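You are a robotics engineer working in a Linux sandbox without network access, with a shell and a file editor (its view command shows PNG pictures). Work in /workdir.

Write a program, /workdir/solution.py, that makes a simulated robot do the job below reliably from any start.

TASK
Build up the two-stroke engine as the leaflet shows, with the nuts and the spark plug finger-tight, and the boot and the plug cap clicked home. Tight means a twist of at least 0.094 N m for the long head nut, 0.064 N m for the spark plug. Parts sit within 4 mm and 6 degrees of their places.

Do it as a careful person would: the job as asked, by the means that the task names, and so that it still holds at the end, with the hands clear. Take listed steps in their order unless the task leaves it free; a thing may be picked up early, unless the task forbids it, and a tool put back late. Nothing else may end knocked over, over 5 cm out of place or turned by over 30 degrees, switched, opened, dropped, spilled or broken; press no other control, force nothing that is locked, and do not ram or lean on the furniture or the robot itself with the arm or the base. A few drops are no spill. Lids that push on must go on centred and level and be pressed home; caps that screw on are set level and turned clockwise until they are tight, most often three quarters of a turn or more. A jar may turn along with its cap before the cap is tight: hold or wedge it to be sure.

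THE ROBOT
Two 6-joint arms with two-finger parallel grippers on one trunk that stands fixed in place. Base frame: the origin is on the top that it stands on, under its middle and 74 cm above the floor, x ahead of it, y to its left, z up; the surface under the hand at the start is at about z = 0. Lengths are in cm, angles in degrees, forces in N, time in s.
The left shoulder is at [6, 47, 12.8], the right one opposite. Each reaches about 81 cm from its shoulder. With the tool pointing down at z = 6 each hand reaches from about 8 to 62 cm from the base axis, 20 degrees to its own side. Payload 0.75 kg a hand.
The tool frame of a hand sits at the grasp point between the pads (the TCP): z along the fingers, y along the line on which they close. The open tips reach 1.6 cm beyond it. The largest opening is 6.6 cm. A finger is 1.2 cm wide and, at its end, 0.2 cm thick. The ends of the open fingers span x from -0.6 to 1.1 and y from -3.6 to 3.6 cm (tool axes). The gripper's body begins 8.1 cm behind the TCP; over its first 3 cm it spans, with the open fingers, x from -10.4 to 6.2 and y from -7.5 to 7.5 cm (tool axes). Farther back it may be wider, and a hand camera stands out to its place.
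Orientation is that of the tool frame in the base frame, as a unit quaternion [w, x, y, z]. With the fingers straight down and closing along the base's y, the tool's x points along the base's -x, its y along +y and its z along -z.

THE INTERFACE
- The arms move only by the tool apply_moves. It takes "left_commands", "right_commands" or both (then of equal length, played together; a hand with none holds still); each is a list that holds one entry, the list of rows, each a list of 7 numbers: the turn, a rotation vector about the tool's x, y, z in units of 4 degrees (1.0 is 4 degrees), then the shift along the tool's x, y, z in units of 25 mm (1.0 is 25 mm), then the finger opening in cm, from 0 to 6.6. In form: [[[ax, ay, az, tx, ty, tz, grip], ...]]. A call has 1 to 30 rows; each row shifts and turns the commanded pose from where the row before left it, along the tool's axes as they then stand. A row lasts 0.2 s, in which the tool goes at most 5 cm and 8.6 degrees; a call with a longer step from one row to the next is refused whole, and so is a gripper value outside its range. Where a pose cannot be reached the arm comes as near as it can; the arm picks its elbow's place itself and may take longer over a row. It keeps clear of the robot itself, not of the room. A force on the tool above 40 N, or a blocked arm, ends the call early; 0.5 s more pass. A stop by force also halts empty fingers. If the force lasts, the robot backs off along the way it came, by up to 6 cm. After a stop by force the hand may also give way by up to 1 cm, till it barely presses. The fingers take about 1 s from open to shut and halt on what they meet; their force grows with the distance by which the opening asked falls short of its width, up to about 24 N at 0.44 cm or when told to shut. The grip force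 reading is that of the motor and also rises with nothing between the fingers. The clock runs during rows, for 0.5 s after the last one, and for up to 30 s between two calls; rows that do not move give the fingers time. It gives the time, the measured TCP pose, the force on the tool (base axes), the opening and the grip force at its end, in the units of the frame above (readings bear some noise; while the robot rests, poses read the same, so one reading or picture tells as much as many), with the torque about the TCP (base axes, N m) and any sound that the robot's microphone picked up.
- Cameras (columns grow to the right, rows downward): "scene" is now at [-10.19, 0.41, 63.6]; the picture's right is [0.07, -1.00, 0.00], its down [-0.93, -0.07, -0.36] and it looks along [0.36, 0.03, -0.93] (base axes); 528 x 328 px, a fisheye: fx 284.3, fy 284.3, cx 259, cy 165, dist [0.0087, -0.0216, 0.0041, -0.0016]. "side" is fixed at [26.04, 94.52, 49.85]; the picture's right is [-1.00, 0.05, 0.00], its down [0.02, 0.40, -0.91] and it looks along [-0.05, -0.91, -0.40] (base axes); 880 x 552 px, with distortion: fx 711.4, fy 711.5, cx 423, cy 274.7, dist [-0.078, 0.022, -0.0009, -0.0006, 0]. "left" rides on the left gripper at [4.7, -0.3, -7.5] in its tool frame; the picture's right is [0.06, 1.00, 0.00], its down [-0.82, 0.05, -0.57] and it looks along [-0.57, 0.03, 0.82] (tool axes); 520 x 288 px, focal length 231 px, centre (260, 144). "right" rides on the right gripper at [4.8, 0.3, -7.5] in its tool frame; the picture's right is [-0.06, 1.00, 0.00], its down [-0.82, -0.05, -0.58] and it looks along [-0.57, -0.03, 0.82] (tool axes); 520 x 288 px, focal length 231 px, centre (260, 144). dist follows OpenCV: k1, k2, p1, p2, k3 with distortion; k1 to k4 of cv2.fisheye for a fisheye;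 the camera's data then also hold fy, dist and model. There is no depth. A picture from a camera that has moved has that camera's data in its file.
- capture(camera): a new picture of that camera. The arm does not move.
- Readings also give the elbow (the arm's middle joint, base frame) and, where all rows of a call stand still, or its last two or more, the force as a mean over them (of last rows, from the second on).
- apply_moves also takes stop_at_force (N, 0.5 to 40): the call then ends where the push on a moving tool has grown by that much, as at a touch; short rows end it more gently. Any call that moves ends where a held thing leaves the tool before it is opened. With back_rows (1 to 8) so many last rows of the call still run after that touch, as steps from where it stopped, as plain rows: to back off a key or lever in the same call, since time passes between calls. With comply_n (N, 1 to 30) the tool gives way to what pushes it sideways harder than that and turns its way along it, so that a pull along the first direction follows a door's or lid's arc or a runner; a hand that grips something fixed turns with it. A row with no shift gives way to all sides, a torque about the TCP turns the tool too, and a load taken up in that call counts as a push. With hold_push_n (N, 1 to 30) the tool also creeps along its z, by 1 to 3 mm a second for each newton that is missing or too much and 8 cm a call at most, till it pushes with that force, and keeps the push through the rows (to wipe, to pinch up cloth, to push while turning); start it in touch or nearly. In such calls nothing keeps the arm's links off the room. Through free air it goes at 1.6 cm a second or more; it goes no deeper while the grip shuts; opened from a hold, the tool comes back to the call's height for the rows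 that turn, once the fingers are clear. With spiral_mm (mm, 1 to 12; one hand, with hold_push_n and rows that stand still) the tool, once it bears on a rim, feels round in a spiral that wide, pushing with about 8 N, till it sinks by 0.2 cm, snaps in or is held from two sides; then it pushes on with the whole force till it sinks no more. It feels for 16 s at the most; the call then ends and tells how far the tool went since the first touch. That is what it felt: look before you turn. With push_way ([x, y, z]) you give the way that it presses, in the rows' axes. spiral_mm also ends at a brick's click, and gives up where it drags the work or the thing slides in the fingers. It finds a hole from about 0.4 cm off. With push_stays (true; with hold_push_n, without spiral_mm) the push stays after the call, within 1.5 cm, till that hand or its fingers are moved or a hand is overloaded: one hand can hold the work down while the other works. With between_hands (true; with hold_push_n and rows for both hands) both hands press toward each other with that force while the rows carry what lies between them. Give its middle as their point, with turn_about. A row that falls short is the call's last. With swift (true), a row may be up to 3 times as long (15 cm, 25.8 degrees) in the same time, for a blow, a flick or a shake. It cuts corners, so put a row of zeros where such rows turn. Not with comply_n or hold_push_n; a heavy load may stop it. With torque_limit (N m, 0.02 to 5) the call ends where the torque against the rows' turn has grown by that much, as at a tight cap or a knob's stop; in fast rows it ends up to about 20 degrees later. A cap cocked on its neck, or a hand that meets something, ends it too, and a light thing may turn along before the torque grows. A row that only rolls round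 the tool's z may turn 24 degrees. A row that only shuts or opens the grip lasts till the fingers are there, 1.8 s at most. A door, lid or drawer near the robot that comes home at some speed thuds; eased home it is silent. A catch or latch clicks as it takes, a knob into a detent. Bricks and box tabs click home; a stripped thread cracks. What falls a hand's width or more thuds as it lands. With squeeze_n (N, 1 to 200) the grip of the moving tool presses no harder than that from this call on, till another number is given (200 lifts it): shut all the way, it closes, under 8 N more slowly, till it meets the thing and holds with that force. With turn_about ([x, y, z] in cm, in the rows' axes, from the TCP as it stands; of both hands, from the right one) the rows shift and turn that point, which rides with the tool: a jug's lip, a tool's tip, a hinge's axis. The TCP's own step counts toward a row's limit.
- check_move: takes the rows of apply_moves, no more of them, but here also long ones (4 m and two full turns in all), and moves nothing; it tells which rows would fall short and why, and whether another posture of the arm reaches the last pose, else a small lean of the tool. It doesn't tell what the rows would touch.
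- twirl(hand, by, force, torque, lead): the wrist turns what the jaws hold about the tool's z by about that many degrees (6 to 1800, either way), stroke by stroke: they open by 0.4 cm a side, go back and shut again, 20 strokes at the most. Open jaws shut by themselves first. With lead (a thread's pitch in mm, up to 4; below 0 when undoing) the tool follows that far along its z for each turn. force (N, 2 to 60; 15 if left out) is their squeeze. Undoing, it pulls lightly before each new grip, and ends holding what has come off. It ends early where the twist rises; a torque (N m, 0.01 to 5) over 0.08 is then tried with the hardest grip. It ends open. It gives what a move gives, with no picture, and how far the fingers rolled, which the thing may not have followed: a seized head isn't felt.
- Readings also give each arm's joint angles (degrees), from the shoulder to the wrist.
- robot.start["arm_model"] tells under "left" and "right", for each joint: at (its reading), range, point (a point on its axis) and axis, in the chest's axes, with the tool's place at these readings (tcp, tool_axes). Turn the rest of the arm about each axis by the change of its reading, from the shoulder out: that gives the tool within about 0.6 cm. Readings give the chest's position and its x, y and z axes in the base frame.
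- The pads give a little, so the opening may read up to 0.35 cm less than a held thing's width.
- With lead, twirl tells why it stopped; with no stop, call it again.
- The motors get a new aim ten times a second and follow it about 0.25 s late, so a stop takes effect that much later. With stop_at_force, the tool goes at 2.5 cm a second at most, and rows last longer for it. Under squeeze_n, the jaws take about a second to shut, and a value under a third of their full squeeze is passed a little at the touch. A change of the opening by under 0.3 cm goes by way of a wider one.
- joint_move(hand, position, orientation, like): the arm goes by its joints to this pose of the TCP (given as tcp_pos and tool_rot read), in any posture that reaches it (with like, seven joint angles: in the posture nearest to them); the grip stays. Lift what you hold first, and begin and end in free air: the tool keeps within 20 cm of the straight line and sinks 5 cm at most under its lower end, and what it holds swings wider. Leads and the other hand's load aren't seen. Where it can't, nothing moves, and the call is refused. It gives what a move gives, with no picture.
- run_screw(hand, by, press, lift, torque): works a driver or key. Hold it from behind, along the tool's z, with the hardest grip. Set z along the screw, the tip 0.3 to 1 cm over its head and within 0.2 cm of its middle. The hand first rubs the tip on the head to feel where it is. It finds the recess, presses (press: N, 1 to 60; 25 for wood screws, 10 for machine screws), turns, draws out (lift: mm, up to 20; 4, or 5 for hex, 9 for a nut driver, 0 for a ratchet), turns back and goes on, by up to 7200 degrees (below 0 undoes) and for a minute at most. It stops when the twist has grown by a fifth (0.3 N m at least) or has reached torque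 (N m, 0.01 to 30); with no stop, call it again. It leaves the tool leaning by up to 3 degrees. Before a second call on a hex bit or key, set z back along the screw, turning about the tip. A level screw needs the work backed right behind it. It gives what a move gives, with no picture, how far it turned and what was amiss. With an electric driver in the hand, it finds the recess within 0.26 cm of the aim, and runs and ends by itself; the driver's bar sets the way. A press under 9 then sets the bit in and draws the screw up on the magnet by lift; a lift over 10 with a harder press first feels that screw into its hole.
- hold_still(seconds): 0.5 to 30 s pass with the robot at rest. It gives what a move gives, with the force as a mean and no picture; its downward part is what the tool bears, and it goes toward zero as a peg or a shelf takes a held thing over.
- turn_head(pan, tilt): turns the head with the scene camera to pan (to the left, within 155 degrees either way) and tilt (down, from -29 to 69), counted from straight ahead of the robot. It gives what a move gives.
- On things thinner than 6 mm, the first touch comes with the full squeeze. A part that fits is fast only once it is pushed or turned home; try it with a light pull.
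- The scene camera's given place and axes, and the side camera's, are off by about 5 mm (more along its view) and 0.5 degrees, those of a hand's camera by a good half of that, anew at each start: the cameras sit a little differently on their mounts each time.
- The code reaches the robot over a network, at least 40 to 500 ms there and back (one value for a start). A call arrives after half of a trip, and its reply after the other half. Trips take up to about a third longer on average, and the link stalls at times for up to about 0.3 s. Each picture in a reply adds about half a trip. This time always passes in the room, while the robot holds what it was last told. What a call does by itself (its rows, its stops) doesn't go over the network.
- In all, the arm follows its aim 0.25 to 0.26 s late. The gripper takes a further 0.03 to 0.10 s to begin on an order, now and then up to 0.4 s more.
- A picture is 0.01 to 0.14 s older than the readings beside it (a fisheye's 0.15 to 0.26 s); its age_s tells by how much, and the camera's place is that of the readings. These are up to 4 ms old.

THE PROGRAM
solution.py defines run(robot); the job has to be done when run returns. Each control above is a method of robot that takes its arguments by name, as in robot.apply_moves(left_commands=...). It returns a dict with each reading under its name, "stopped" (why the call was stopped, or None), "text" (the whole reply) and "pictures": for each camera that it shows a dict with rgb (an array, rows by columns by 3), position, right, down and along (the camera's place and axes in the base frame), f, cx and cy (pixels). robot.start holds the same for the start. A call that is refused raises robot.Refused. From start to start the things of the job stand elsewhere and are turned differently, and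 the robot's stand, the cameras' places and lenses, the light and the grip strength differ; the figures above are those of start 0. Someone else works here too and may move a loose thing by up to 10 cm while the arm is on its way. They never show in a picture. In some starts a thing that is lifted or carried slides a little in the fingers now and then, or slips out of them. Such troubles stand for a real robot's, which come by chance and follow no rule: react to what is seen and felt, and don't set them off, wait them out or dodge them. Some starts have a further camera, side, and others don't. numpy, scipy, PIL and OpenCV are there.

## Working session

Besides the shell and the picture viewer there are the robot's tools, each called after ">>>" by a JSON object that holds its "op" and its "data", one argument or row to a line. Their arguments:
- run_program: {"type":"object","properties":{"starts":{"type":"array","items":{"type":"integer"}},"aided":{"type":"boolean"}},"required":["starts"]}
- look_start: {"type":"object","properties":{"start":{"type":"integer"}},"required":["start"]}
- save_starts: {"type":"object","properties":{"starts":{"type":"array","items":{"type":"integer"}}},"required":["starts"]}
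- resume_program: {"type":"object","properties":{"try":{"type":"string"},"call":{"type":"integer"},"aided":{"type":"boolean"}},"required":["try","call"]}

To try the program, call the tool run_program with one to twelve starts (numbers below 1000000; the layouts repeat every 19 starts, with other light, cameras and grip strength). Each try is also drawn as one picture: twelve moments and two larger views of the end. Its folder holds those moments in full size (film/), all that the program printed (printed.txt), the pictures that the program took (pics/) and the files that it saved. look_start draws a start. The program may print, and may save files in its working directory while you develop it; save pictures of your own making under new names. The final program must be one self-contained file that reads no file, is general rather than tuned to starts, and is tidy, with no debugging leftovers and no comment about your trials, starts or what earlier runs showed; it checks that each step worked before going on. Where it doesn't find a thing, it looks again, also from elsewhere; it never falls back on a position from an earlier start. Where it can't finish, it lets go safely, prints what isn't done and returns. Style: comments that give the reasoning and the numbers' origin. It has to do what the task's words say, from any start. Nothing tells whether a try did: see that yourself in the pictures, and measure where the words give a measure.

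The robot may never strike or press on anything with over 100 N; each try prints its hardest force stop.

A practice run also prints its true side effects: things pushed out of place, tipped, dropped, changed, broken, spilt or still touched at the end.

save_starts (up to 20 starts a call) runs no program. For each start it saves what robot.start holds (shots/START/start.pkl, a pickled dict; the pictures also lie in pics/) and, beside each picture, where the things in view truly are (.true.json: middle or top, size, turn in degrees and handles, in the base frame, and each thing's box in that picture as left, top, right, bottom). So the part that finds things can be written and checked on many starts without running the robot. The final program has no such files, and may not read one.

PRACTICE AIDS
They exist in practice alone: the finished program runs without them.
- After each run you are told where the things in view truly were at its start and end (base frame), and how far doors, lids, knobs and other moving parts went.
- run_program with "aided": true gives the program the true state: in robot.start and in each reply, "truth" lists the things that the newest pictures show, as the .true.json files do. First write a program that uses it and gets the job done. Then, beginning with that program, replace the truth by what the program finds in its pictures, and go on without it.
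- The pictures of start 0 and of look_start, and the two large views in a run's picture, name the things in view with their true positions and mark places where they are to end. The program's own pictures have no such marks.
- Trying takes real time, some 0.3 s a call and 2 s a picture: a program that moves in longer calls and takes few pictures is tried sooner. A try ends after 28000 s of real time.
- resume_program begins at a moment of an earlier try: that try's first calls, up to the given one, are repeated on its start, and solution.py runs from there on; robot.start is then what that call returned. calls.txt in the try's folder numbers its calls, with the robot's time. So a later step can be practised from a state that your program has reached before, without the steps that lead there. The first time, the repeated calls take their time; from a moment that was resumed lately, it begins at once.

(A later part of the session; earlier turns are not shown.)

```bash
cd /workdir; cat src/g_finding.py src/h_parts.py
```

```text
# ======================================================================================
# Finding the engine, calibrating the arms on it, and looking over the table.
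# ======================================================================================

def slid_to_fit(view, shape, T, span, step):
    """The pose that the view bears out best when T slides by up to span (x, y) and turns a little."""
    outline = Outline(view, shape, inv(view.T) @ T, limit=150)
    shifts = itertools.product(*(np.arange(-s, s + step / 2, step) for s in span), np.arange(-12, 13, 2))
    poses = many_nudged(T, np.array([(x, y, 0, 0, 0, yaw) for x, y, yaw in shifts]))
    scores = [outline.score(inv(view.T) @ some, 2) for some in np.array_split(poses, 20)]
    return poses[np.argmax(np.concatenate(scores))]


def find_engine(scene):
    """Find the mat with the crankcase on it, and the leaflet, in a picture from the head."""
    for pan, tilt in ((0, 58), (15, 50), (-15, 66)):
        scene.robot.turn_head(pan=pan, tilt=tilt)
        view, scene.things = scene.overview(), []
        T = slid_to_fit(view, BENCH, pose((28, 0, 0)), (18, 15), 1.0)
        scene.bench = scene.add("bench", BENCH, T, spread(1, 0.01, 0.01, 1.5))
        scene.measure(view, BENCH, lambda: inv(scene.head.value) @ scene.bench.T, [scene.bench, scene.head], [])
        view.T = scene.head.value
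        scene.crankcase = scene.add("crankcase", CRANKCASE, scene.bench.T, spread(0.5, 0.05, 0.02, 0.5))
        T = slid_to_fit(view, LEAFLET, scene.bench.T @ pose((22, 0, 0)), (8, 16), 1.0)
        leaflet = scene.add("leaflet", LEAFLET, T, spread(1, 0.1, 0.05, 2))
        scene.study(view, None, {leaflet: None})
        if min(view.scores[t] for t in scene.things) > 0.3:
            return view
    raise Trouble("the engine is not to be seen")


def viewpoint(target, heading, tilt, distance):
    """The tool's pose for a look at target. The line of sight is 26 degrees off the fingers,
    which puts the target just between their tips."""
    R = turn(heading * Z) @ turn(-tilt * Y) @ DOWN
    return pose(target - R @ (turn(-26 * Y) @ Z * distance + (4.75, 0, -7.5)), R)


def calibrate(scene, arm):
    """Look at the crankcase from postures that differ in every joint, which tells their errors apart."""
    target, views = place(scene.bench.T, 8 * Z), []
    heading = bearing(target - arm.shoulder)
    arm.grip = WIDE
    for aside, tilt, distance in ((0, 10, 34), (35, 10, 30), (-35, 10, 30), (10, 35, 26), (-140, -25, 28),
                                  (0, 25, 34), (70, 0, 32), (-70, 0, 32)):
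        T = viewpoint(target, heading + np.sign(heading) * aside, tilt, distance)
        q = arm.joints(T)
        if len(views) < 5 and leeway(q) > 0 and Room(scene, arm, alone=True).clearance(q[None], WIDE)[0] > 2:
            scene.go(arm, T)
            view = scene.look(arm, fingers=True)
            views += [view] * (view.scores[scene.crankcase] > 0.25)
    if len(views) < 3:
        raise Trouble(f"the {arm.side} hand's camera does not make out the crankcase")
    return views


def table_points(scene, spacing):
    """Points just over the mat and the table, as far as the hands reach, that nothing known covers."""
    p = np.stack(np.meshgrid(np.arange(-4, 62, spacing), np.arange(-56, 56, spacing), [0.0], indexing="ij"), -1).reshape(-1, 3)
    p[:, 2] = scene.floor(p) + 0.5
    free = length(p[:, :2]) > 5.5
    for arm in scene.arms:
        free &= length((p - arm.shoulder)[:, :2]) > 9
    for thing in scene.things:
        if thing.shape in (CRANKCASE, LEAFLET):
            local = place(inv(thing.T), p)[:, :2]
            free &= ~((local > thing.shape.low[:2] + 0.5) & (local < thing.shape.high[:2] - 0.5)).all(1)
    return p, free


def sight_lines(scene, lens, camera, fingers, points, within, steep=0.55):
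    """The directions to those of the points that a camera has in plain view; zero for the others."""
    Q = place(inv(camera), points)
    clear = (Q[:, 2] > 1) & lens.inside(lens.project(Q), 12) & (length(Q) < within)
    tall = [(t.shape, inv(camera) @ t.T) for t in scene.things if t.built_in or t.shape in (CRANKCASE, LEAFLET)]
    for shape, T in fingers + tall + [(MAST, inv(camera))]:
        back = inv(T)
        clear[clear] = shape.entry(back[:3, 3], Q[clear] @ back[:3, :3].T)[0] > 0.99
    lines = unit(points - camera[:3, 3])
    return lines * (clear & (lines[:, 2] < -steep))[:, None]


def tour(scene, points, views=(), sides=3, distance=33, most=8):
    """Take a hand's camera to the viewpoints that add most, one after the other, till the points have
    been seen from that many sides. Yields the arm at each."""
    rng, within = scene.rng, 1.5 * distance
    seen = [sight_lines(scene, v, scene.bench.T @ v.on_bench, v.fingers, points, within) for v in views]

    def new_side(lines, earlier):
        return lines.any(1) & np.all([(lines * other).sum(1) < 0.94 for other in earlier] or True, axis=0)
    count = np.sum([new_side(lines, seen[:i]) for i, lines in enumerate(seen)] or [np.zeros(len(points))], axis=0)
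    options = []
    for arm in scene.arms if (count < sides).any() else ():
        jaws = [(FINGERS[side], inv(arm.mount.value) @ pose((0, side * WIDE / 2, 0))) for side in FINGERS]
        tools = np.array([viewpoint(p, rng.uniform(0, 360), rng.uniform(-45, 20), distance)
                          for p in points[rng.integers(len(points), size=300)]])
        q, room = arm.joints(tools), Room(scene, arm, alone=True)
        options += [(arm, q[i], tools[i], sight_lines(scene, arm.lens, tools[i] @ arm.mount.value, jaws, points, within))
                    for i in np.nonzero(leeway(q) > 3)[0][:70] if room.clearance(q[i][None], WIDE, enough=3)[0] >= 2.5]
    for _ in range(min(most, len(options))):
        gains = np.array([new_side(lines, seen) @ (0.6 ** count * (count < sides)) for *_, lines in options])
        unparked = {arm: travel(arm.q, arm.joints(arm.parking)) for arm in scene.arms}
        best = np.argmax(gains / [80 + travel(arm.q, q) + unparked[scene.other(arm)] for arm, q, *_ in options])
        if gains[best] < 0.2 * len(points) / max(most, 8):
            return
        arm, _, T, lines = options.pop(best)
        arm.grip = WIDE
        scene.go(arm, T)
        yield arm
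        count = count + new_side(lines, seen)
        seen.append(lines)


def survey(scene, points, views, sides=3, distance=33, most=8):
    """The views, and as many more as it takes to see the points well."""
    return views + [scene.look(arm) for arm in tour(scene, points, views, sides, distance, most)]


# ======================================================================================
# Finding the parts: whatever differs in colour from the table and the mat is tried against
# each part's silhouettes in each way that it can lie, and the best are fitted by their edges.
# ======================================================================================

def hue(rgb):
    """Colour without brightness. It is a logarithm, so a camera's colour cast only shifts it."""
    logs = np.log(np.asarray(rgb, np.float32) + 8)
    return logs - logs.mean(-1, keepdims=True)


# The things' hues, less that of grey.
PAINTS = {paint: np.float32([red, -red - blue, blue]) for paint, (red, blue) in {
    "grey": (0, 0), "blue": (-0.34, 0.37), "red": (0.74, -0.46), "green": (-0.17, -0.05), "copper": (0.42, -0.46),
    "brass": (0.25, -0.39), "wood": (0.2, -0.23), "mat": (-0.16, 0.07)}.items()}


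@functools.cache
def ways_to_lie(name):
    """The distinct rotations, but for a turn about the vertical, in which a part can lie, each
    with the degrees that it takes to tip it over. Standing as in the engine comes first."""
    faces = []
    for normal, tip in sorted(SHAPES[name].faces(), key=lambda face: face[0][2] > -0.999):
        if tip > 3 and all(angle(turn(yaw * Z) @ normal, other) > 12 for other, _ in faces for yaw in KINDS[name].turns):
            faces.append((normal, tip))
    return [(swing(normal, -Z), tip) for normal, tip in faces]


def lying(scene, shape, R, at):
    """The pose in which a shape turned by R has its middle over at and touches the mat or table."""
    T = pose(at, R) @ pose(-shape.middle)
    return raised(T, scene.floor(at) - place(T, shape.points)[:, 2].min())


class Finder:
    """Looks for parts in some views, where they show things that aren't known yet."""

    def __init__(self, scene, views):
        self.scene, self.views, self.hue, self.odd = scene, views, {}, {}
        self.doubts = []    # places that need a closer look, each with the part that was taken to be there
        for view in views:
            view.T = scene.bench.T @ view.on_bench
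            self.odd[view] = np.ones(view.size[::-1], np.float32)
            for shape, T in view.fingers:
                self.odd[view] *= 1 - cv2.dilate(view.cover(shape, T), None, iterations=3)
        self.explain(HOLDERS, scene.bench.T)
        self.explain(MAST, np.eye(4))
        for arm in scene.arms:
            self.explain(ARM_BASE, pose(arm.shoulder * (1, 1, 0)))
        scattered = [t for t in scene.things if t.name in SCATTERED and not t.built_in]
        for thing in scene.things:
            if thing not in (scene.bench, *scattered):
                self.explain(thing.shape, thing.T)
        for view in views:
            self.compare(view)
        for thing in scattered:
            # Where the bare table shows in place of a part, the part has been moved.
            pixels = np.concatenate([self.odd[v][v.cover(thing.shape, inv(v.T) @ thing.T) > 0] for v in views])
            if pixels.sum() < -0.6 * len(pixels) - 30:
                say('  gone',thing.name,pixels.mean())
                scene.things.remove(thing)
            else:
                self.explain(thing.shape, thing.T)

    def compare(self, view):
        """Rate each pixel: 1 where it is unlike the mat or table that it should show, -1 where it
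        is like it, and 0 where there is no telling. Each picture gives its own usual colours."""
        rays = view.rays(np.stack(np.meshgrid(*map(np.arange, view.size)), -1)) @ view.on_bench[:3, :3].T
        low, high = (view.on_bench[:2, 3] + rays[..., :2] * (view.on_bench[2, 3] - z) / np.maximum(-rays[..., 2:], 1e-3)
                     for z in (0, MAT_HIGH[2]))
        on_mat = [((p > MAT_LOW[:2]) & (p < MAT_HIGH[:2])).all(-1) for p in (low, high)]
        rgb = cv2.GaussianBlur(view.rgb.astype(np.float32), (0, 0), 0.7)
        hues, light, odd, cast = hue(rgb), rgb.mean(2), np.zeros_like(self.odd[view]), 0
        for paint, area in (("mat", on_mat[1]), ("wood", (np.abs(low) < TABLE).all(-1) & ~on_mat[0] & ~on_mat[1])):
            area = (cv2.erode(area.astype(np.uint8), None) > 0) & (self.odd[view] > 0)
            if area.sum() > 500:
                usual, bright = np.median(hues[area], 0), np.median(light[area])
                cast = usual - PAINTS[paint]
                away = length(hues[area] - usual) / length(PAINTS[paint])
                # Steel mirrors the colour of what it stands on, but darker than its surroundings.
                around = cv2.medianBlur(np.where(area, light, bright).astype(np.uint8), 41)[area] + 1.0
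                # Wood grain and stains stray a third of the way to grey, and a fifth in brightness.
                odd[area] = np.max([(away - 0.5) / 0.2, (0.73 - light[area] / around) / 0.1,
                                    (0.35 - light[area] / bright) / 0.1], 0).clip(-1, 1)
        self.hue[view], self.odd[view] = (np.nonzero(odd > 0), hues[odd > 0] - cast), odd

    def explain(self, shape, T):
        for view in self.views:
            self.odd[view] *= 1 - cv2.dilate(view.cover(shape, inv(view.T) @ T), None, iterations=2)

    def seeds(self, odd, radius, count):
        """Places where all views agree that there is something about so big."""
        spacing = 0.4
        p = table_points(self.scene, spacing)[0]
        shape, filled = (len(np.unique(p[:, 0])), -1), 0
        for height in (0, 0.7, 1.4):
            votes = np.zeros((2, len(p)))
            for view in self.views:
                Q = place(inv(view.T), p + height * Z)
                vote = sample(odd[view], view.project(Q))[:, 0] * (Q[:, 2] > 1) * np.minimum(1, 40 / length(Q))
                votes += vote.clip(0), -vote.clip(None, 0)
            filled = filled + np.clip((votes[0] - 1.5 * votes[1] - 0.6) / (votes.sum(0) + 0.5), 0, 1)
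        filled = cv2.GaussianBlur(filled.reshape(shape), (0, 0), 0.35 * radius / spacing)
        peaks = (filled == cv2.dilate(filled, None, iterations=int(0.8 * radius / spacing) + 1)) & (filled > 0.15)
        return p[peaks.ravel()][np.argsort(-filled[peaks])[:count]]

    def best_views(self, at, radius):
        """Up to five views that show the place large and from different sides."""
        points, merit, chosen = at + np.array([(x, y, 0.5) for x, y in ring(radius / 2, 8)]), {}, []
        for view in self.views:
            lines = sight_lines(self.scene, view, view.T, view.fingers, points, 90, 0.35)
            merit[view] = lines.any(1).mean() ** 2 / length(at - view.T[:3, 3])
        while len(chosen) < 5 and max(merit.values()) > 0.004:
            chosen.append(max(merit, key=merit.get))
            for view in merit:
                merit[view] *= min(1, 0.4 + angle(view.T[:3, 3] - at, chosen[-1].T[:3, 3] - at) / 40) * (view not in chosen)
        return chosen

    def silhouettes(self, name, odd, at, views):
        """Poses near at, for each way to lie and each turn, with the cm2 of odd pixels that each
        accounts for, less those of the usual ones that it would hide. The best come first."""
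        shape, half, poses = SHAPES[name], 14, []
        # Only a look at its end tells which way up a nut stands; that is left till it is gripped.
        for R in (R for R, _ in ways_to_lie(name) if name != "nut" or R[2, 2] > -0.9):
            yaws = range(0, 360 // len(KINDS[name].turns) if abs(R[2, 2]) > 0.999 else 360, 15)
            poses += [lying(self.scene, shape, turn(yaw * Z) @ R, at) for yaw in yaws]
        steps = np.linspace(-1, 1, 13) * (0.5 * shape.radius + 0.5)
        shifts = np.array([(x, y, self.scene.floor(at + (x, y, 0)) - self.scene.floor(at)) for x in steps for y in steps])
        areas, grid = 0, np.stack(np.meshgrid(*[np.arange(-half, half + 1)] * 2), -1).reshape(-1, 2)
        for view in views:
            # The silhouettes are drawn small, in cells of so many pixels.
            C, middle = inv(view.T), at + 0.6 * shape.radius * Z
            centre, Q = view.project(place(C, middle)), place(C, middle)
            cell = 1.25 * shape.radius / half * view.f[0] / Q[2]
            masks = np.zeros((len(poses), 2 * half + 1, 2 * half + 1), np.float32)
            for solid in shape.solids:
                corners = (view.project(np.array([place(C @ T, solid.points) for T in poses])) - centre) / cell + half
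                for mask, points in zip(masks, np.int32(8 * corners)):
                    cv2.fillConvexPoly(mask, cv2.convexHull(points), 1, shift=3)
            windows = sample(cv2.GaussianBlur(odd[view], (0, 0), 0.4 * cell), view.project(place(C, middle + shifts))[:, None] + cell * grid)
            areas = areas + masks.reshape(len(poses), -1) @ windows[..., 0].T * (cell * length(Q) / view.f[0]) ** 2 / len(views)
        return sorted(((area.max(), pose(shifts[area.argmax()]) @ T) for area, T in zip(areas, poses)), key=lambda entry: -entry[0])

    def fit(self, shape, T, views):
        """Fit a shape by its edges, starting from T. Returns the share of them found, and the pose."""
        scene, points = self.scene, place(T, shape.skin(0.5))
        others = [(t.shape, t.T) for t in scene.things if t is not scene.bench
                  and length(t.middle - T[:3, 3]) < 2 * t.shape.radius + 6] + [(HOLDERS, scene.bench.T)]
        # On the mat's edge, or against something else, a part may be tilted.
        uneven = np.ptp([scene.floor(points + d) for d in 0.8 * np.array([X, -X, Y, -Y])]) > 0 or any(
            cKDTree(place(To, other.skin(0.5))).query(points)[0].min() < 0.6 for other, To in others)
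        doubt = spread(0.25 + 0.05 * shape.radius, 9 if uneven else 1.5, 0.5 if uneven else 0.1, 8)
        doubt = pivoted(doubt, T[:3, :3] @ shape.middle)
        rough, information = Outlines(views, shape, T, others, 70), np.linalg.inv(doubt)
        starts = search(lambda d, blur: rough.score(many_nudged(T, d), blur), doubt, 1200 if uneven else 400, 2, (2, 1.2, 0.7))
        fine = Outlines(views, shape, nudged(T, starts[0]), others, 250)
        fits = [nudged(T, refine(fine, T, d, information, (2, 1.5))[0]) for d in starts]
        return max(((float(fine.score(fit, 0.7)), fit) for fit in fits), key=lambda entry: entry[0])

    def painted(self, view, paint):
        """The view's ratings, with the odd pixels of another paint counting against."""
        odd, (pixels, hues) = self.odd[view].copy(), self.hue[view]
        gaps = {other: length(hues - PAINTS[other]) for other in PAINTS}
        own = np.min([gaps[like] for like in ((paint, "wood", "mat") if paint == "grey" else (paint,))], 0)
        odd[pixels] *= np.where(own < np.min(list(gaps.values()), 0) + 0.1, 1, -0.3)
        return odd

    def best_pose(self, name, poses, views):
        """Fit the best two turns of each way to lie. Returns the best fit's merit and pose."""
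        tried = []
        for area, T in poses:
            alike = [other for _, _, other in tried if angle(T[2, :3], other[2, :3]) < 10]
            if area > 0.7 * poses[0][0] and len(alike) < 2 + (name == "barrel") and len(tried) < 9 and all(
                    min(length(rotvec(other[:3, :3] @ turn(yaw * Z) @ T[:3, :3].T)) for yaw in KINDS[name].turns) > 35
                    and (T[2, 2] ** 2 > 0.5 or angle(T[:3, 2], other[:3, 2]) > 35) for other in alike):
                score, fit = self.fit(SHAPES[name], T, views)
                # Parts are seldom upside down, and some look nearly the same that way.
                tried.append((score + 0.2 * (area / poses[0][0] - 1) + 0.05 * min(fit[2, 2], 0), fit, T))
        return max(tried, key=lambda entry: entry[0])[:2]

    def find(self, name, count):
        """Up to so many parts of that name, which are added to the scene."""
        shape, candidates, fits, things = SHAPES[name], [], [], []
        odd = {view: self.painted(view, shape.solids[0].paint) for view in self.views}
        usual = ConvexHull(shape.points).area / 4    # a convex body's mean silhouette
        for at in self.seeds(odd, shape.radius, count + 3):
            views = self.best_views(at, shape.radius)
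            if len(views) > 1:
                candidates.append((self.silhouettes(name, odd, at, views), views))
        for poses, views in sorted(candidates, key=lambda entry: -entry[0][0][0]):
            fill = min(poses[0][0] / usual, 1)
            if fill > 0.15 and sum(merit > 0.3 + 0.3 * fill for merit, *_ in fits) < count:
                score, T = self.best_pose(name, poses, views)
                fits.append((score + 0.3 * fill * (score > 0.1), T, sum(length((v.T - T)[:3, 3]) < 27 for v in views) > 1))
                say('  seed',name,place(T,shape.middle),'tilt',round(angle(T[:3,2],Z)),len(views),'fill %.2f score %.2f'%(fill,score),fits[-1][2])
        for merit, T, close in sorted(fits, key=lambda entry: -entry[0]):
            # Two things cannot be in one place.
            taken = any(t.shape.holds(place(inv(t.T) @ T, shape.middle)) for t in self.scene.things if t is not self.scene.bench)
            if len(things) < count and not taken:
                if merit > 0.3:
                    things.append(self.scene.add(name, shape, T, pivoted(spread(0.2, 3, 0.07, 4), T[:3, :3] @ shape.middle)))
                    self.explain(shape, T)
                # A clear find has a merit of 0.55 to 0.9; what doesn't stand upright is easily misread.
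                if not close and (merit < 0.55 or T[2, 2] < 0.9):
                    self.doubts.append((place(T, shape.middle), things[-1] if merit > 0.3 else None))
        return things


def find_parts(scene, views, name=None):
    """Find those of the scattered parts that aren't known, and one of the given name, looking
    closer wherever there is doubt. Returns the views with the closer ones added."""
    for last in (False, False, False, True):
        finder = Finder(scene, views)
        missing = Counter(SCATTERED) - Counter(t.name for t in scene.things)
        if name and not loose_parts(scene, name):
            missing[name] = max(missing[name], 1)
        for entry in missing.items():
            finder.find(*entry)
        if last or not finder.doubts:
            return views
        for at, _ in sorted(finder.doubts, key=lambda doubt: doubt[0][1]):
            views = survey(scene, at + np.c_[ring(1.5, 6), np.zeros(6)], views, 2, 18, 2)
        scene.things = [t for t in scene.things if t not in [thing for _, thing in finder.doubts]]


def loose_parts(scene, name):
    return [t for t in scene.things if t.name == name and not t.built_in]


def take_stock(scene):
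    """Find the engine, calibrate both arms on it and find the parts."""
    for arm in scene.arms:
        arm.sync()
        arm.line(arm.parking, 4)
    views = [find_engine(scene)]
    # These are only expected; like all parts they are looked at before they are gripped.
    for name, at in HELD_READY:
        scene.add(name, SHAPES[name], scene.bench.T @ pose(at), spread(0.3, 0.5, 0.05, 2))
    for arm in scene.arms:
        views += calibrate(scene, arm)
    scene.margin = 1.5
    points, free = table_points(scene, 3.0)
    find_parts(scene, survey(scene, points[free], views))


def seek(scene, name, near=None):
    """Look afresh for a part: round the place near first, then all over the table, at last from lower down."""
    (points, free), views = table_points(scene, 2.5), []
    for radius, distance, most in ((14, 30, 4), (np.inf, 33, 9), (np.inf, 23, 16))[near is None:]:
        around = free if near is None else free & (length((points - near)[:, :2]) < radius)
        views = survey(scene, points[around], views, 3, distance, most) if around.any() else views
        views = find_parts(scene, views, name) if views else views
        if loose_parts(scene, name):
            return
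    raise Trouble("it is nowhere to be seen")


def make_out(scene, arm, part, slack, enough):
    """Look at a part from where the arm is and, if that doesn't bear it out, from two more sides.
    Returns the view that does, or None."""
    rim = place(part.T, np.c_[ring(part.shape.high[0], 6), np.full(6, part.shape.high[2] + 0.2)])
    for arm in itertools.chain([arm] * bool(arm), tour(scene, rim, sides=2, distance=20, most=2)):
        view = scene.look(arm, {part: pivoted(slack, part.T[:3, :3] @ part.shape.middle)})
        say('  make_out',part.name,round(view.scores[part],2),part.middle,tru(part))
        if view.scores[part] > enough:
            return view
    return None


def right_way_round(view, nut):
    """A nut is open at one end only. If the view shows an end, see whether it has a dark hole
    in its middle, and turn the nut's pose round if that is not as believed."""
    line = unit(place(inv(nut.T), view.T[:3, 3]) - nut.shape.middle)
    if abs(line[2]) > 0.5:
        end = nut.shape.high[2] * (line[2] > 0)
        rings = [view.project(place(inv(view.T) @ nut.T, np.c_[ring(r), np.full(24, end)])) for r in (0.15, 0.48)]
        inner, outer = (np.median(sample(np.float32(view.rgb), uv)) for uv in rings)
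        say('  nut end',line[2].round(2),inner,outer)
        if (inner < 0.7 * outer) == (line[2] > 0):
            nut.value = nut.T @ pose(2 * nut.shape.middle, turn(180 * X))


def look_into(scene, nut):
    """Look at one end of a lying nut, from as low and as straight on as an arm can."""
    rooms = [Room(scene, arm, alone=True) for arm in scene.arms]
    for (aside, tilt), distance, end, room in itertools.product(
            ((0, 30), (20, 30), (-20, 30), (0, 15), (35, 35), (-35, 35), (0, -75)), (16, 23), (0, 180), rooms):
        arm, T = room.arm, viewpoint(nut.middle, bearing(nut.T[:, 2]) + end + aside, tilt, distance)
        q = arm.joints(T)
        if (leeway(q) > 3 and room.clearance(q[None], WIDE)[0] > 1.5
                and sight_lines(scene, arm.lens, T @ arm.mount.value, [], nut.middle[None], 30, 0).any()):
            arm.grip = WIDE
            scene.go(arm, T)
            view = scene.look(arm, {nut: pivoted(spread(0.3, 3, 0.1, 8), nut.T[:3, :3] @ nut.shape.middle)})
            say('  look_into',view.scores[nut],nut.middle,nut.T[:3,2],tru(nut))
            if view.scores[nut] > 0.25:
                return right_way_round(view, nut)
```

```bash
cd /workdir; cat src/i_hands.py
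```

```text
# ======================================================================================
# Choosing a grip. It must do both where the part lies and at its seat; if none does, the
# part is first set down in another way or place, and gripped anew.
# ======================================================================================

def grip_poses(height, closings, leans):
    """The tool in a part's frame, for each direction for the jaws to close in and each lean about it."""
    T = np.tile(pose(height * Z), (len(closings), len(leans), 1, 1))
    T[..., :3, :3] = about(Z, np.array(closings)[:, None] - 90) @ about(Y, np.array(leans)) @ DOWN
    return T.reshape(-1, 4, 4) @ pose(-PINCH)


def grips_on(part):
    """All grips on a part, and its width in each. On a round part one of them closes level."""
    level = bearing(np.cross(part.T[2, :3], Z))
    sets = [(grip_poses(height, np.array(closings) + level * (closings is ROUND), range(-180, 180, 5)), width)
            for height, width, closings in KINDS[part.name].grips]
    return np.vstack([grips for grips, _ in sets]), np.concatenate([np.full(len(grips), width) for grips, width in sets])


def backed(T, distance):
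    """The tool drawn back half upward and half along its fingers."""
    T = np.array(T)
    T[..., :3, 3] += distance * unit(Z - T[..., :3, 2])
    return T


def draw_back(arm):
    """Take the open fingers off the part between them."""
    arm.line(arm.within_reach(backed(arm.tool(), 3)), 0.8, push=down(0))


def screwed(T, axis, degrees):
    """T turned clockwise about the vertical through the point axis."""
    return pose(axis, turn(-degrees * Z)) @ pose(-axis) @ T


def tips_lift(scene, T):
    """How far the tool must be raised for the closed fingertips to stay 2 mm over the mat or table."""
    tips = np.array([(x, y, 1.6) for x in (-0.11, 0.87) for y in (-0.5, 0.5)]) @ np.swapaxes(T[..., :3, :3], -1, -2)
    tips = tips + T[..., None, :3, 3]
    return np.maximum(scene.floor(tips) + 0.2 - tips[..., 2], 0).max(-1)


class Site:
    """Poses that a part may have at its seat or else on the table, and what it costs each arm to hold it
    in each of them by each grip. At first only reach counts; check() adds what the hand would come near."""

    def __init__(self, scene, rooms, part, poses, grips, widths, seated=False):
        self.rooms, self.part, self.poses, self.seated, kind = rooms, part, poses, seated, KINDS[part.name]
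        upward = np.einsum("ni,gij->ngj", poses[:, 2, :3], grips[:, :3, :3])
        usable = (upward[..., 2] < (0.2 if seated else -0.4)) & (np.abs(upward[..., 1]) < 0.4)
        n, g = np.nonzero(usable)
        # With a round part many pairs of pose and grip come to the same; they share one entry.
        marks = ((poses[n] @ grips[g]).reshape(-1, 16) @ scene.rng.normal(size=16)).round(10)
        _, first, entries = np.unique(marks, return_index=True, return_inverse=True)
        self.entry = np.full(usable.shape, -1)
        self.entry[n, g], n, g = entries, n[first], g[first]
        tools, upward, self.widths = poses[n] @ grips[g], upward[n, g], widths[g]
        if seated:
            # The camera looks along the part's axis at a lean of 29 degrees, which shows best where it
            # is sideways. A slim part should be seen a little from the side, too, to show its tilt.
            lean, slim = np.degrees(np.arctan2(upward[:, 0], -upward[:, 2])), part.shape.high[2] > 2.5 * part.shape.high[0]
            cost = np.abs(np.abs(lean - 29) - (15 if slim else 4)) / 12 + np.maximum(np.abs(lean) - 60, 0) / 5
            low = raised(tools, kind.let_go)
            self.way = [low, backed(low, 3), raised(tools, kind.entry + 1.5), raised(tools, (kind.entry + kind.let_go) / 2)]
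            self.way += [screwed(low, poses[0, :3, 3], FIRST_TURN + 5)] * bool(kind.pitch)
        else:
            lift = tips_lift(scene, tools)
            tools[:, 2, 3] += lift
            over_floor = (tools[:, 2, :3] @ HAND_CORNERS[:, :3].T - HAND_CORNERS[:, 3]).min(1) + tools[:, 2, 3] - scene.floor(tools[:, :3, 3])
            cost = np.where((lift < 0.56) & (over_floor > -0.1), 5 * lift + 8 * (lift > 0.3) + 6 * np.abs(upward[:, 1]), np.inf)
            self.way = [tools, backed(tools, 1), backed(tools, 3), backed(tools, 6), raised(tools, 5)]
        # After a mishap chance has a say, so that the next try is a different one.
        self.cost = np.full((2, len(tools) + 1), np.inf)
        for costs, arm in zip(self.cost, scene.arms):
            q = np.array([arm.joints(way) for way in self.way])
            spare = leeway(q).min(0) * (np.ptp(q, axis=0).max(-1) < 90)
            costs[:-1] = np.where(spare > 0.5, cost + 8 / np.clip(spare, 0.5, 20) + scene.mishaps * scene.rng.random(len(tools)), np.inf)
        self.openings = {}

    def costs(self, n=slice(None)):
        """By arm, pose and grip."""
        return self.cost[:, self.entry[n]]

    def check(self, a, n, g):
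        """Add the cost of the narrowest gap for one arm, pose and grip. Returns the whole cost."""
        k, room = self.entry[n, g], self.rooms[a]
        if (a, k) not in self.openings:
            tools = np.array([way[k] for way in self.way])
            q = room.arm.joints(tools)

            def gap(opening, slim):
                hand = hand_at(opening)
                own = [self.part.shape.tree.query(place(inv(self.poses[n]) @ T, hand[:, :3]), distance_upper_bound=1.2)[0] - slim * hand[:, 3]
                       for T in ([raised(tools[0], -KINDS[self.part.name].let_go)] if self.seated else tools[:3])]
                # The part itself and its seat are known more exactly than the rest.
                return round(min(np.min(own) + 0.3, room.clearance(q, opening, enough=0.6, slim=slim).min() + 0.2 * self.seated, 0.6), 1)
            openings = np.unique(np.minimum(self.widths[k] + np.array((0.8, 1.3) if self.seated else (0.7, 1.2, 2.4)), WIDE))
            # In a tight spot the hand may do with less than its usual allowance, at a price.
            for slim, price in ((1, 0), (0.4, 10)):
                widest, self.openings[a, k] = max((gap(opening, slim), opening) for opening in openings)
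                if widest > 0.05:
                    break
            self.cost[a, k] += price + 8 * (0.6 - widest) if widest > 0.05 else np.inf
        return self.cost[a, k]

    def opening(self, a, n, g):
        return self.openings[a, self.entry[n, g]]


def resting_places(scene, room, part):
    """Poses in which the part lies firmly on level, free spots, and a cost for how easily each tips."""
    (p, free), foot = table_points(scene, 2.0), min(part.shape.radius + 1, 5)
    free &= np.ptp([scene.floor(p + d) for d in foot * np.array([X, -X, Y, -Y])], axis=0) == 0
    gaps = room.tree.query(p + Z)[0] * free * (np.abs(p[:, :2] - (30, 0)) < (18, 48)).all(1)
    order = np.argsort(3 * scene.rng.random(len(p)) - np.minimum(gaps, foot + 8))
    spots = thinned(p[order[gaps[order] > foot]] * (1, 1, 0), 18)[:9]
    # Of the sides that look the same, the one that is away from the hand comes to lie below.
    below, turns = part.value[2, :3] if part.hand else -part.T[2, :3], KINDS[part.name].turns
    ways = [(min((R @ turn(yaw * Z) for yaw in (ROUND if turns is HEX else turns)), key=lambda R: R[2] @ below), tip)
            for R, tip in ways_to_lie(part.name) if tip > 7 and R[2, 2] > -0.9]
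    options = [(lying(scene, part.shape, turn(yaw * Z) @ R, at), 20 / tip) for R, tip in ways for yaw in range(0, 360, 30) for at in spots]
    options = [(T, cost) for T, cost in options if room.tree.query(place(T, part.shape.skin(1.0)))[0].min() > 1.2]
    return np.reshape([T for T, _ in options], (-1, 4, 4)), np.array([cost for _, cost in options])


@dataclass
class Move:
    arm: Arm
    grip: np.ndarray    # the tool in the part's frame
    width: float
    goal: np.ndarray    # the part's pose at the end
    final: bool         # whether that is its seat
    take: float         # the jaws' openings before and after
    leave: float


def plan_move(scene, part, seat, regrip=False):
    """The best next move for a part that lies somewhere or is held. With regrip it is to be set down."""
    kind, rooms = KINDS[part.name], [Room(scene, arm, [part], True) for arm in scene.arms]
    site = functools.partial(Site, scene, rooms, part)
    ends = np.array([spun(seat, yaw) for yaw in (ROUND if kind.pitch else kind.turns)])
    grips, widths = (inv(part.value)[None], np.array([part.hand.width])) if part.hand else grips_on(part)
    here = None if part.hand else site(part.T[None], grips, widths)
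    holding = np.where([arm is part.hand for arm in scene.arms], 0, np.inf)[:, None, None]

    def cheapest(there, after, check_after):
        """The cost and move from here to there. after() gives what each pose costs from there on, and
        check_after checks this for one pose. Only what looks cheapest so far gets checked."""
        best, patience = (np.inf, None), 600
        while patience > 0:
            total = (here.costs() if here else holding) + there.costs() + after()[:, None]
            a, n, g = np.unravel_index(total.argmin(), total.shape)
            if total[a, n, g] >= best[0] - 0.4:
                break
            cost = here.check(a, 0, g) if here else 0
            cost += there.check(a, n, g) if cost < np.inf else 0
            cost += check_after(n) if cost < np.inf else 0
            if cost < best[0]:
                best = cost, Move(scene.arms[a], grips[g], widths[g], there.poses[n], there.seated,
                                  here and here.opening(a, 0, g), there.opening(a, n, g))
            patience -= 8 if best[1] else 1
        return best
    end = site(ends, grips, widths, True)
    options = [] if regrip else [cheapest(end, lambda: np.zeros(len(ends)), lambda n: 0)]
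    poses, unsteady = resting_places(scene, rooms[0], part) if regrip or options[0][0] > 12 else ((), ())
    if len(poses):
        stage = again = site(poses, grips, widths)
        if part.hand:
            again, end = site(poses, *grips_on(part)), site(ends, *grips_on(part), True)
        # Where even the next grip would not reach the seat, it is best to get the part more upright.
        detour = 30 + np.degrees(np.arccos(poses[:, 2, 2].clip(-1, 1))) / 6

        def after():
            return np.minimum((again.costs() + end.costs().min(1, keepdims=True)).min((0, 2)), detour) + unsteady + 6

        def check_after(n):
            for _ in range(12):
                finish = end.costs()
                second = again.costs(n) + finish.min(1)
                a, g = np.unravel_index(second.argmin(), second.shape)
                cost = again.check(a, n, g) + end.check(a, finish[a, :, g].argmin(), g) if second[a, g] < detour[n] else np.inf
                if cost < second[a, g] + 3 or second[a, g] >= detour[n]:
                    break
            return min(cost, detour[n]) + unsteady[n] + 6
        options.append(cheapest(stage, after, check_after))
    move = min(options, key=lambda option: option[0], default=(0, None))[1]
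    if move is None:
        raise Trouble("no grip can be found")
    say('plan',part.name,move.arm.side,np.array([o[0] for o in options]),'lean %.0f'%np.degrees(np.arctan2(move.grip[2,0],-move.grip[2,2])),'final',move.final,np.array([move.take or 0,move.leave]),'' if move.final else (move.goal[:3,3],round(angle(move.goal[:3,2],Z))))
    return move


# ======================================================================================
# Picking a part up and setting it down.
# ======================================================================================

def approach(scene, part, move):
    """Bring the open hand close over the part, looking twice. False if the part turns out to lie
    differently, so that the grip must be chosen anew."""
    arm, planned = move.arm, part.T @ move.grip
    arm.grip = move.take
    scene.go(arm, backed(planned, 6))
    for last in (False, True):
        q = arm.q
        # From so close a part shows 45 % or more of its outline, and an empty place under 30 %.
        view = make_out(scene, arm, part, spread(0.6, 3, 0.1, 10), 0.15 if part.made_sure else 0.35)
        if view is None:
            scene.things.remove(part)
            raise Trouble("it is not where it was")
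        if part.name == "nut" and last:
            right_way_round(view, part)
        change = offset(part.T @ move.grip, planned)
        if travel(q, arm.q) > 1 or length(change[:3]) > 0.6 or length(change[3:]) > 7:
            part.made_sure = True
            return False
        if not last:
            arm.line(backed(part.T @ move.grip, 2), 1.2)
    return True


def pick(scene, part, move, height):
    """Close the hand that stands over the part on it, and lift it by height."""
    arm, T = move.arm, part.T @ move.grip
    T, part.made_sure = raised(T, tips_lift(scene, T)), False
    arm.line(raised(T, 0.3), 0.7)
    arm.settle(T, PINCH, (0.08, 0.08, 0.06 if part.shape.high[2] < 1 else 0.12, 1, 1, 1))
    if place(part.T, part.shape.points)[:, 2].max() < scene.floor(part.middle) + 0.6:
        # A flat part on the table can only be had with the fingertips on the table.
        arm.line(raised(T, -0.4), 0.3, push=down(1))
    arm.grip = 0
    arm.send([arm.aim] * 3)
    say('  width',arm.width,arm.reply[arm.side+'_grasp_force'],'of',move.width,arm.gap(T,PINCH))
    # The pads give by up to 0.35 cm.
    if not -0.4 < arm.width - move.width < 0.25:
        raise Trouble(f"the jaws closed to {arm.width} cm")
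    # The jaws have centred the part and turned it square to the pads.
    held = inv(arm.tool()) @ part.T
    pinch = held @ move.grip @ pose(PINCH)
    held = pose(pinch[:3, 3] * (1, 0, 1), swing(pinch[:3, 1], Y)) @ pose(-pinch[:3, 3]) @ held
    part.reset(held, pivoted(np.diag([0.08, 0.03, 0.08, 0.8, 1.5, 0.8]) ** 2, PINCH - held[:3, 3]))
    part.hand, part.clicked, arm.load = arm, False, part
    arm.line(raised(arm.tool(), height), 0.8)
    watch(scene, part)


def watch(scene, part):
    """Look at the held part, which tells whether it has slid in the fingers. Returns its score."""
    if part.hand.width < 0.4:
        raise Trouble("it has slipped out")
    score = scene.look(part.hand).scores[part]
    say('  in hand',round(score,2),part.middle,round(angle(part.T[:3,2],Z),1),tru(part),'w',part.hand.width)
    return score


def let_go(scene, part, T, doubt, opening):
    """Ease off, open the jaws and draw back. The part is expected to end at T."""
    arm = part.hand
    arm.follow([arm.q], push=down(0))
    arm.load, arm.grip, part.hand = None, opening, None
    part.reset(T, pivoted(doubt, T[:3, :3] @ part.shape.middle))
    arm.follow([arm.q], push=down(0))
    draw_back(arm)


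def set_down(scene, part, move):
    """Put the held part on the table, pressing just enough to be sure that it is there."""
    arm = part.hand

    def tool(height):
        T = move.goal @ inv(part.value)
        return raised(T, tips_lift(scene, T) + height)
    scene.go(arm, tool(4), 3)
    watch(scene, part)
    arm.line(tool(0.6), 0.7)
    arm.settle(tool(0.5), PINCH, (0.4, 0.4, 0.2, 1, 1, 3), 3)
    arm.line(tool(-0.25), 0.25, push=down(1))
    let_go(scene, part, pose((part.T - move.goal)[:3, 3] * (1, 1, 0)) @ move.goal, spread(0.2, 2, 0.1, 3), move.leave)
    v=scene.look(arm, {part: pivoted(spread(0.5, 3, 0.2, 8), part.T[:3, :3] @ part.shape.middle)})
    say('  set down',round(v.scores[part],2),part.middle,round(angle(part.T[:3,2],Z),1),tru(part,4))


def over_seat(part, seat):
    return length((part.T - seat)[:2, 3]) < 2.5 and (part.T - seat)[2, 3] > -1.5


def fetch(scene, part, seat, regrip):
    """Get the part into a hand by a grip that will do at its seat. Returns that last move."""
    if part.name == "nut" and not part.hand and abs(part.T[2, 2]) < 0.7:
        look_into(scene, part)
    for _ in range(12):
        regrip = regrip and part.hand is not None
        move = plan_move(scene, part, seat, regrip)
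        if part.hand and move.final:
            return move
        if part.hand:
            set_down(scene, part, move)
        elif approach(scene, part, move):
            # A part that sits badly at its seat has to come off the studs again.
            pick(scene, part, move, max((seat - part.T)[2, 3] + KINDS[part.name].entry + 1.5, 1) if over_seat(part, seat) else 5)
    raise Trouble("it cannot be got into a useful grip")
```

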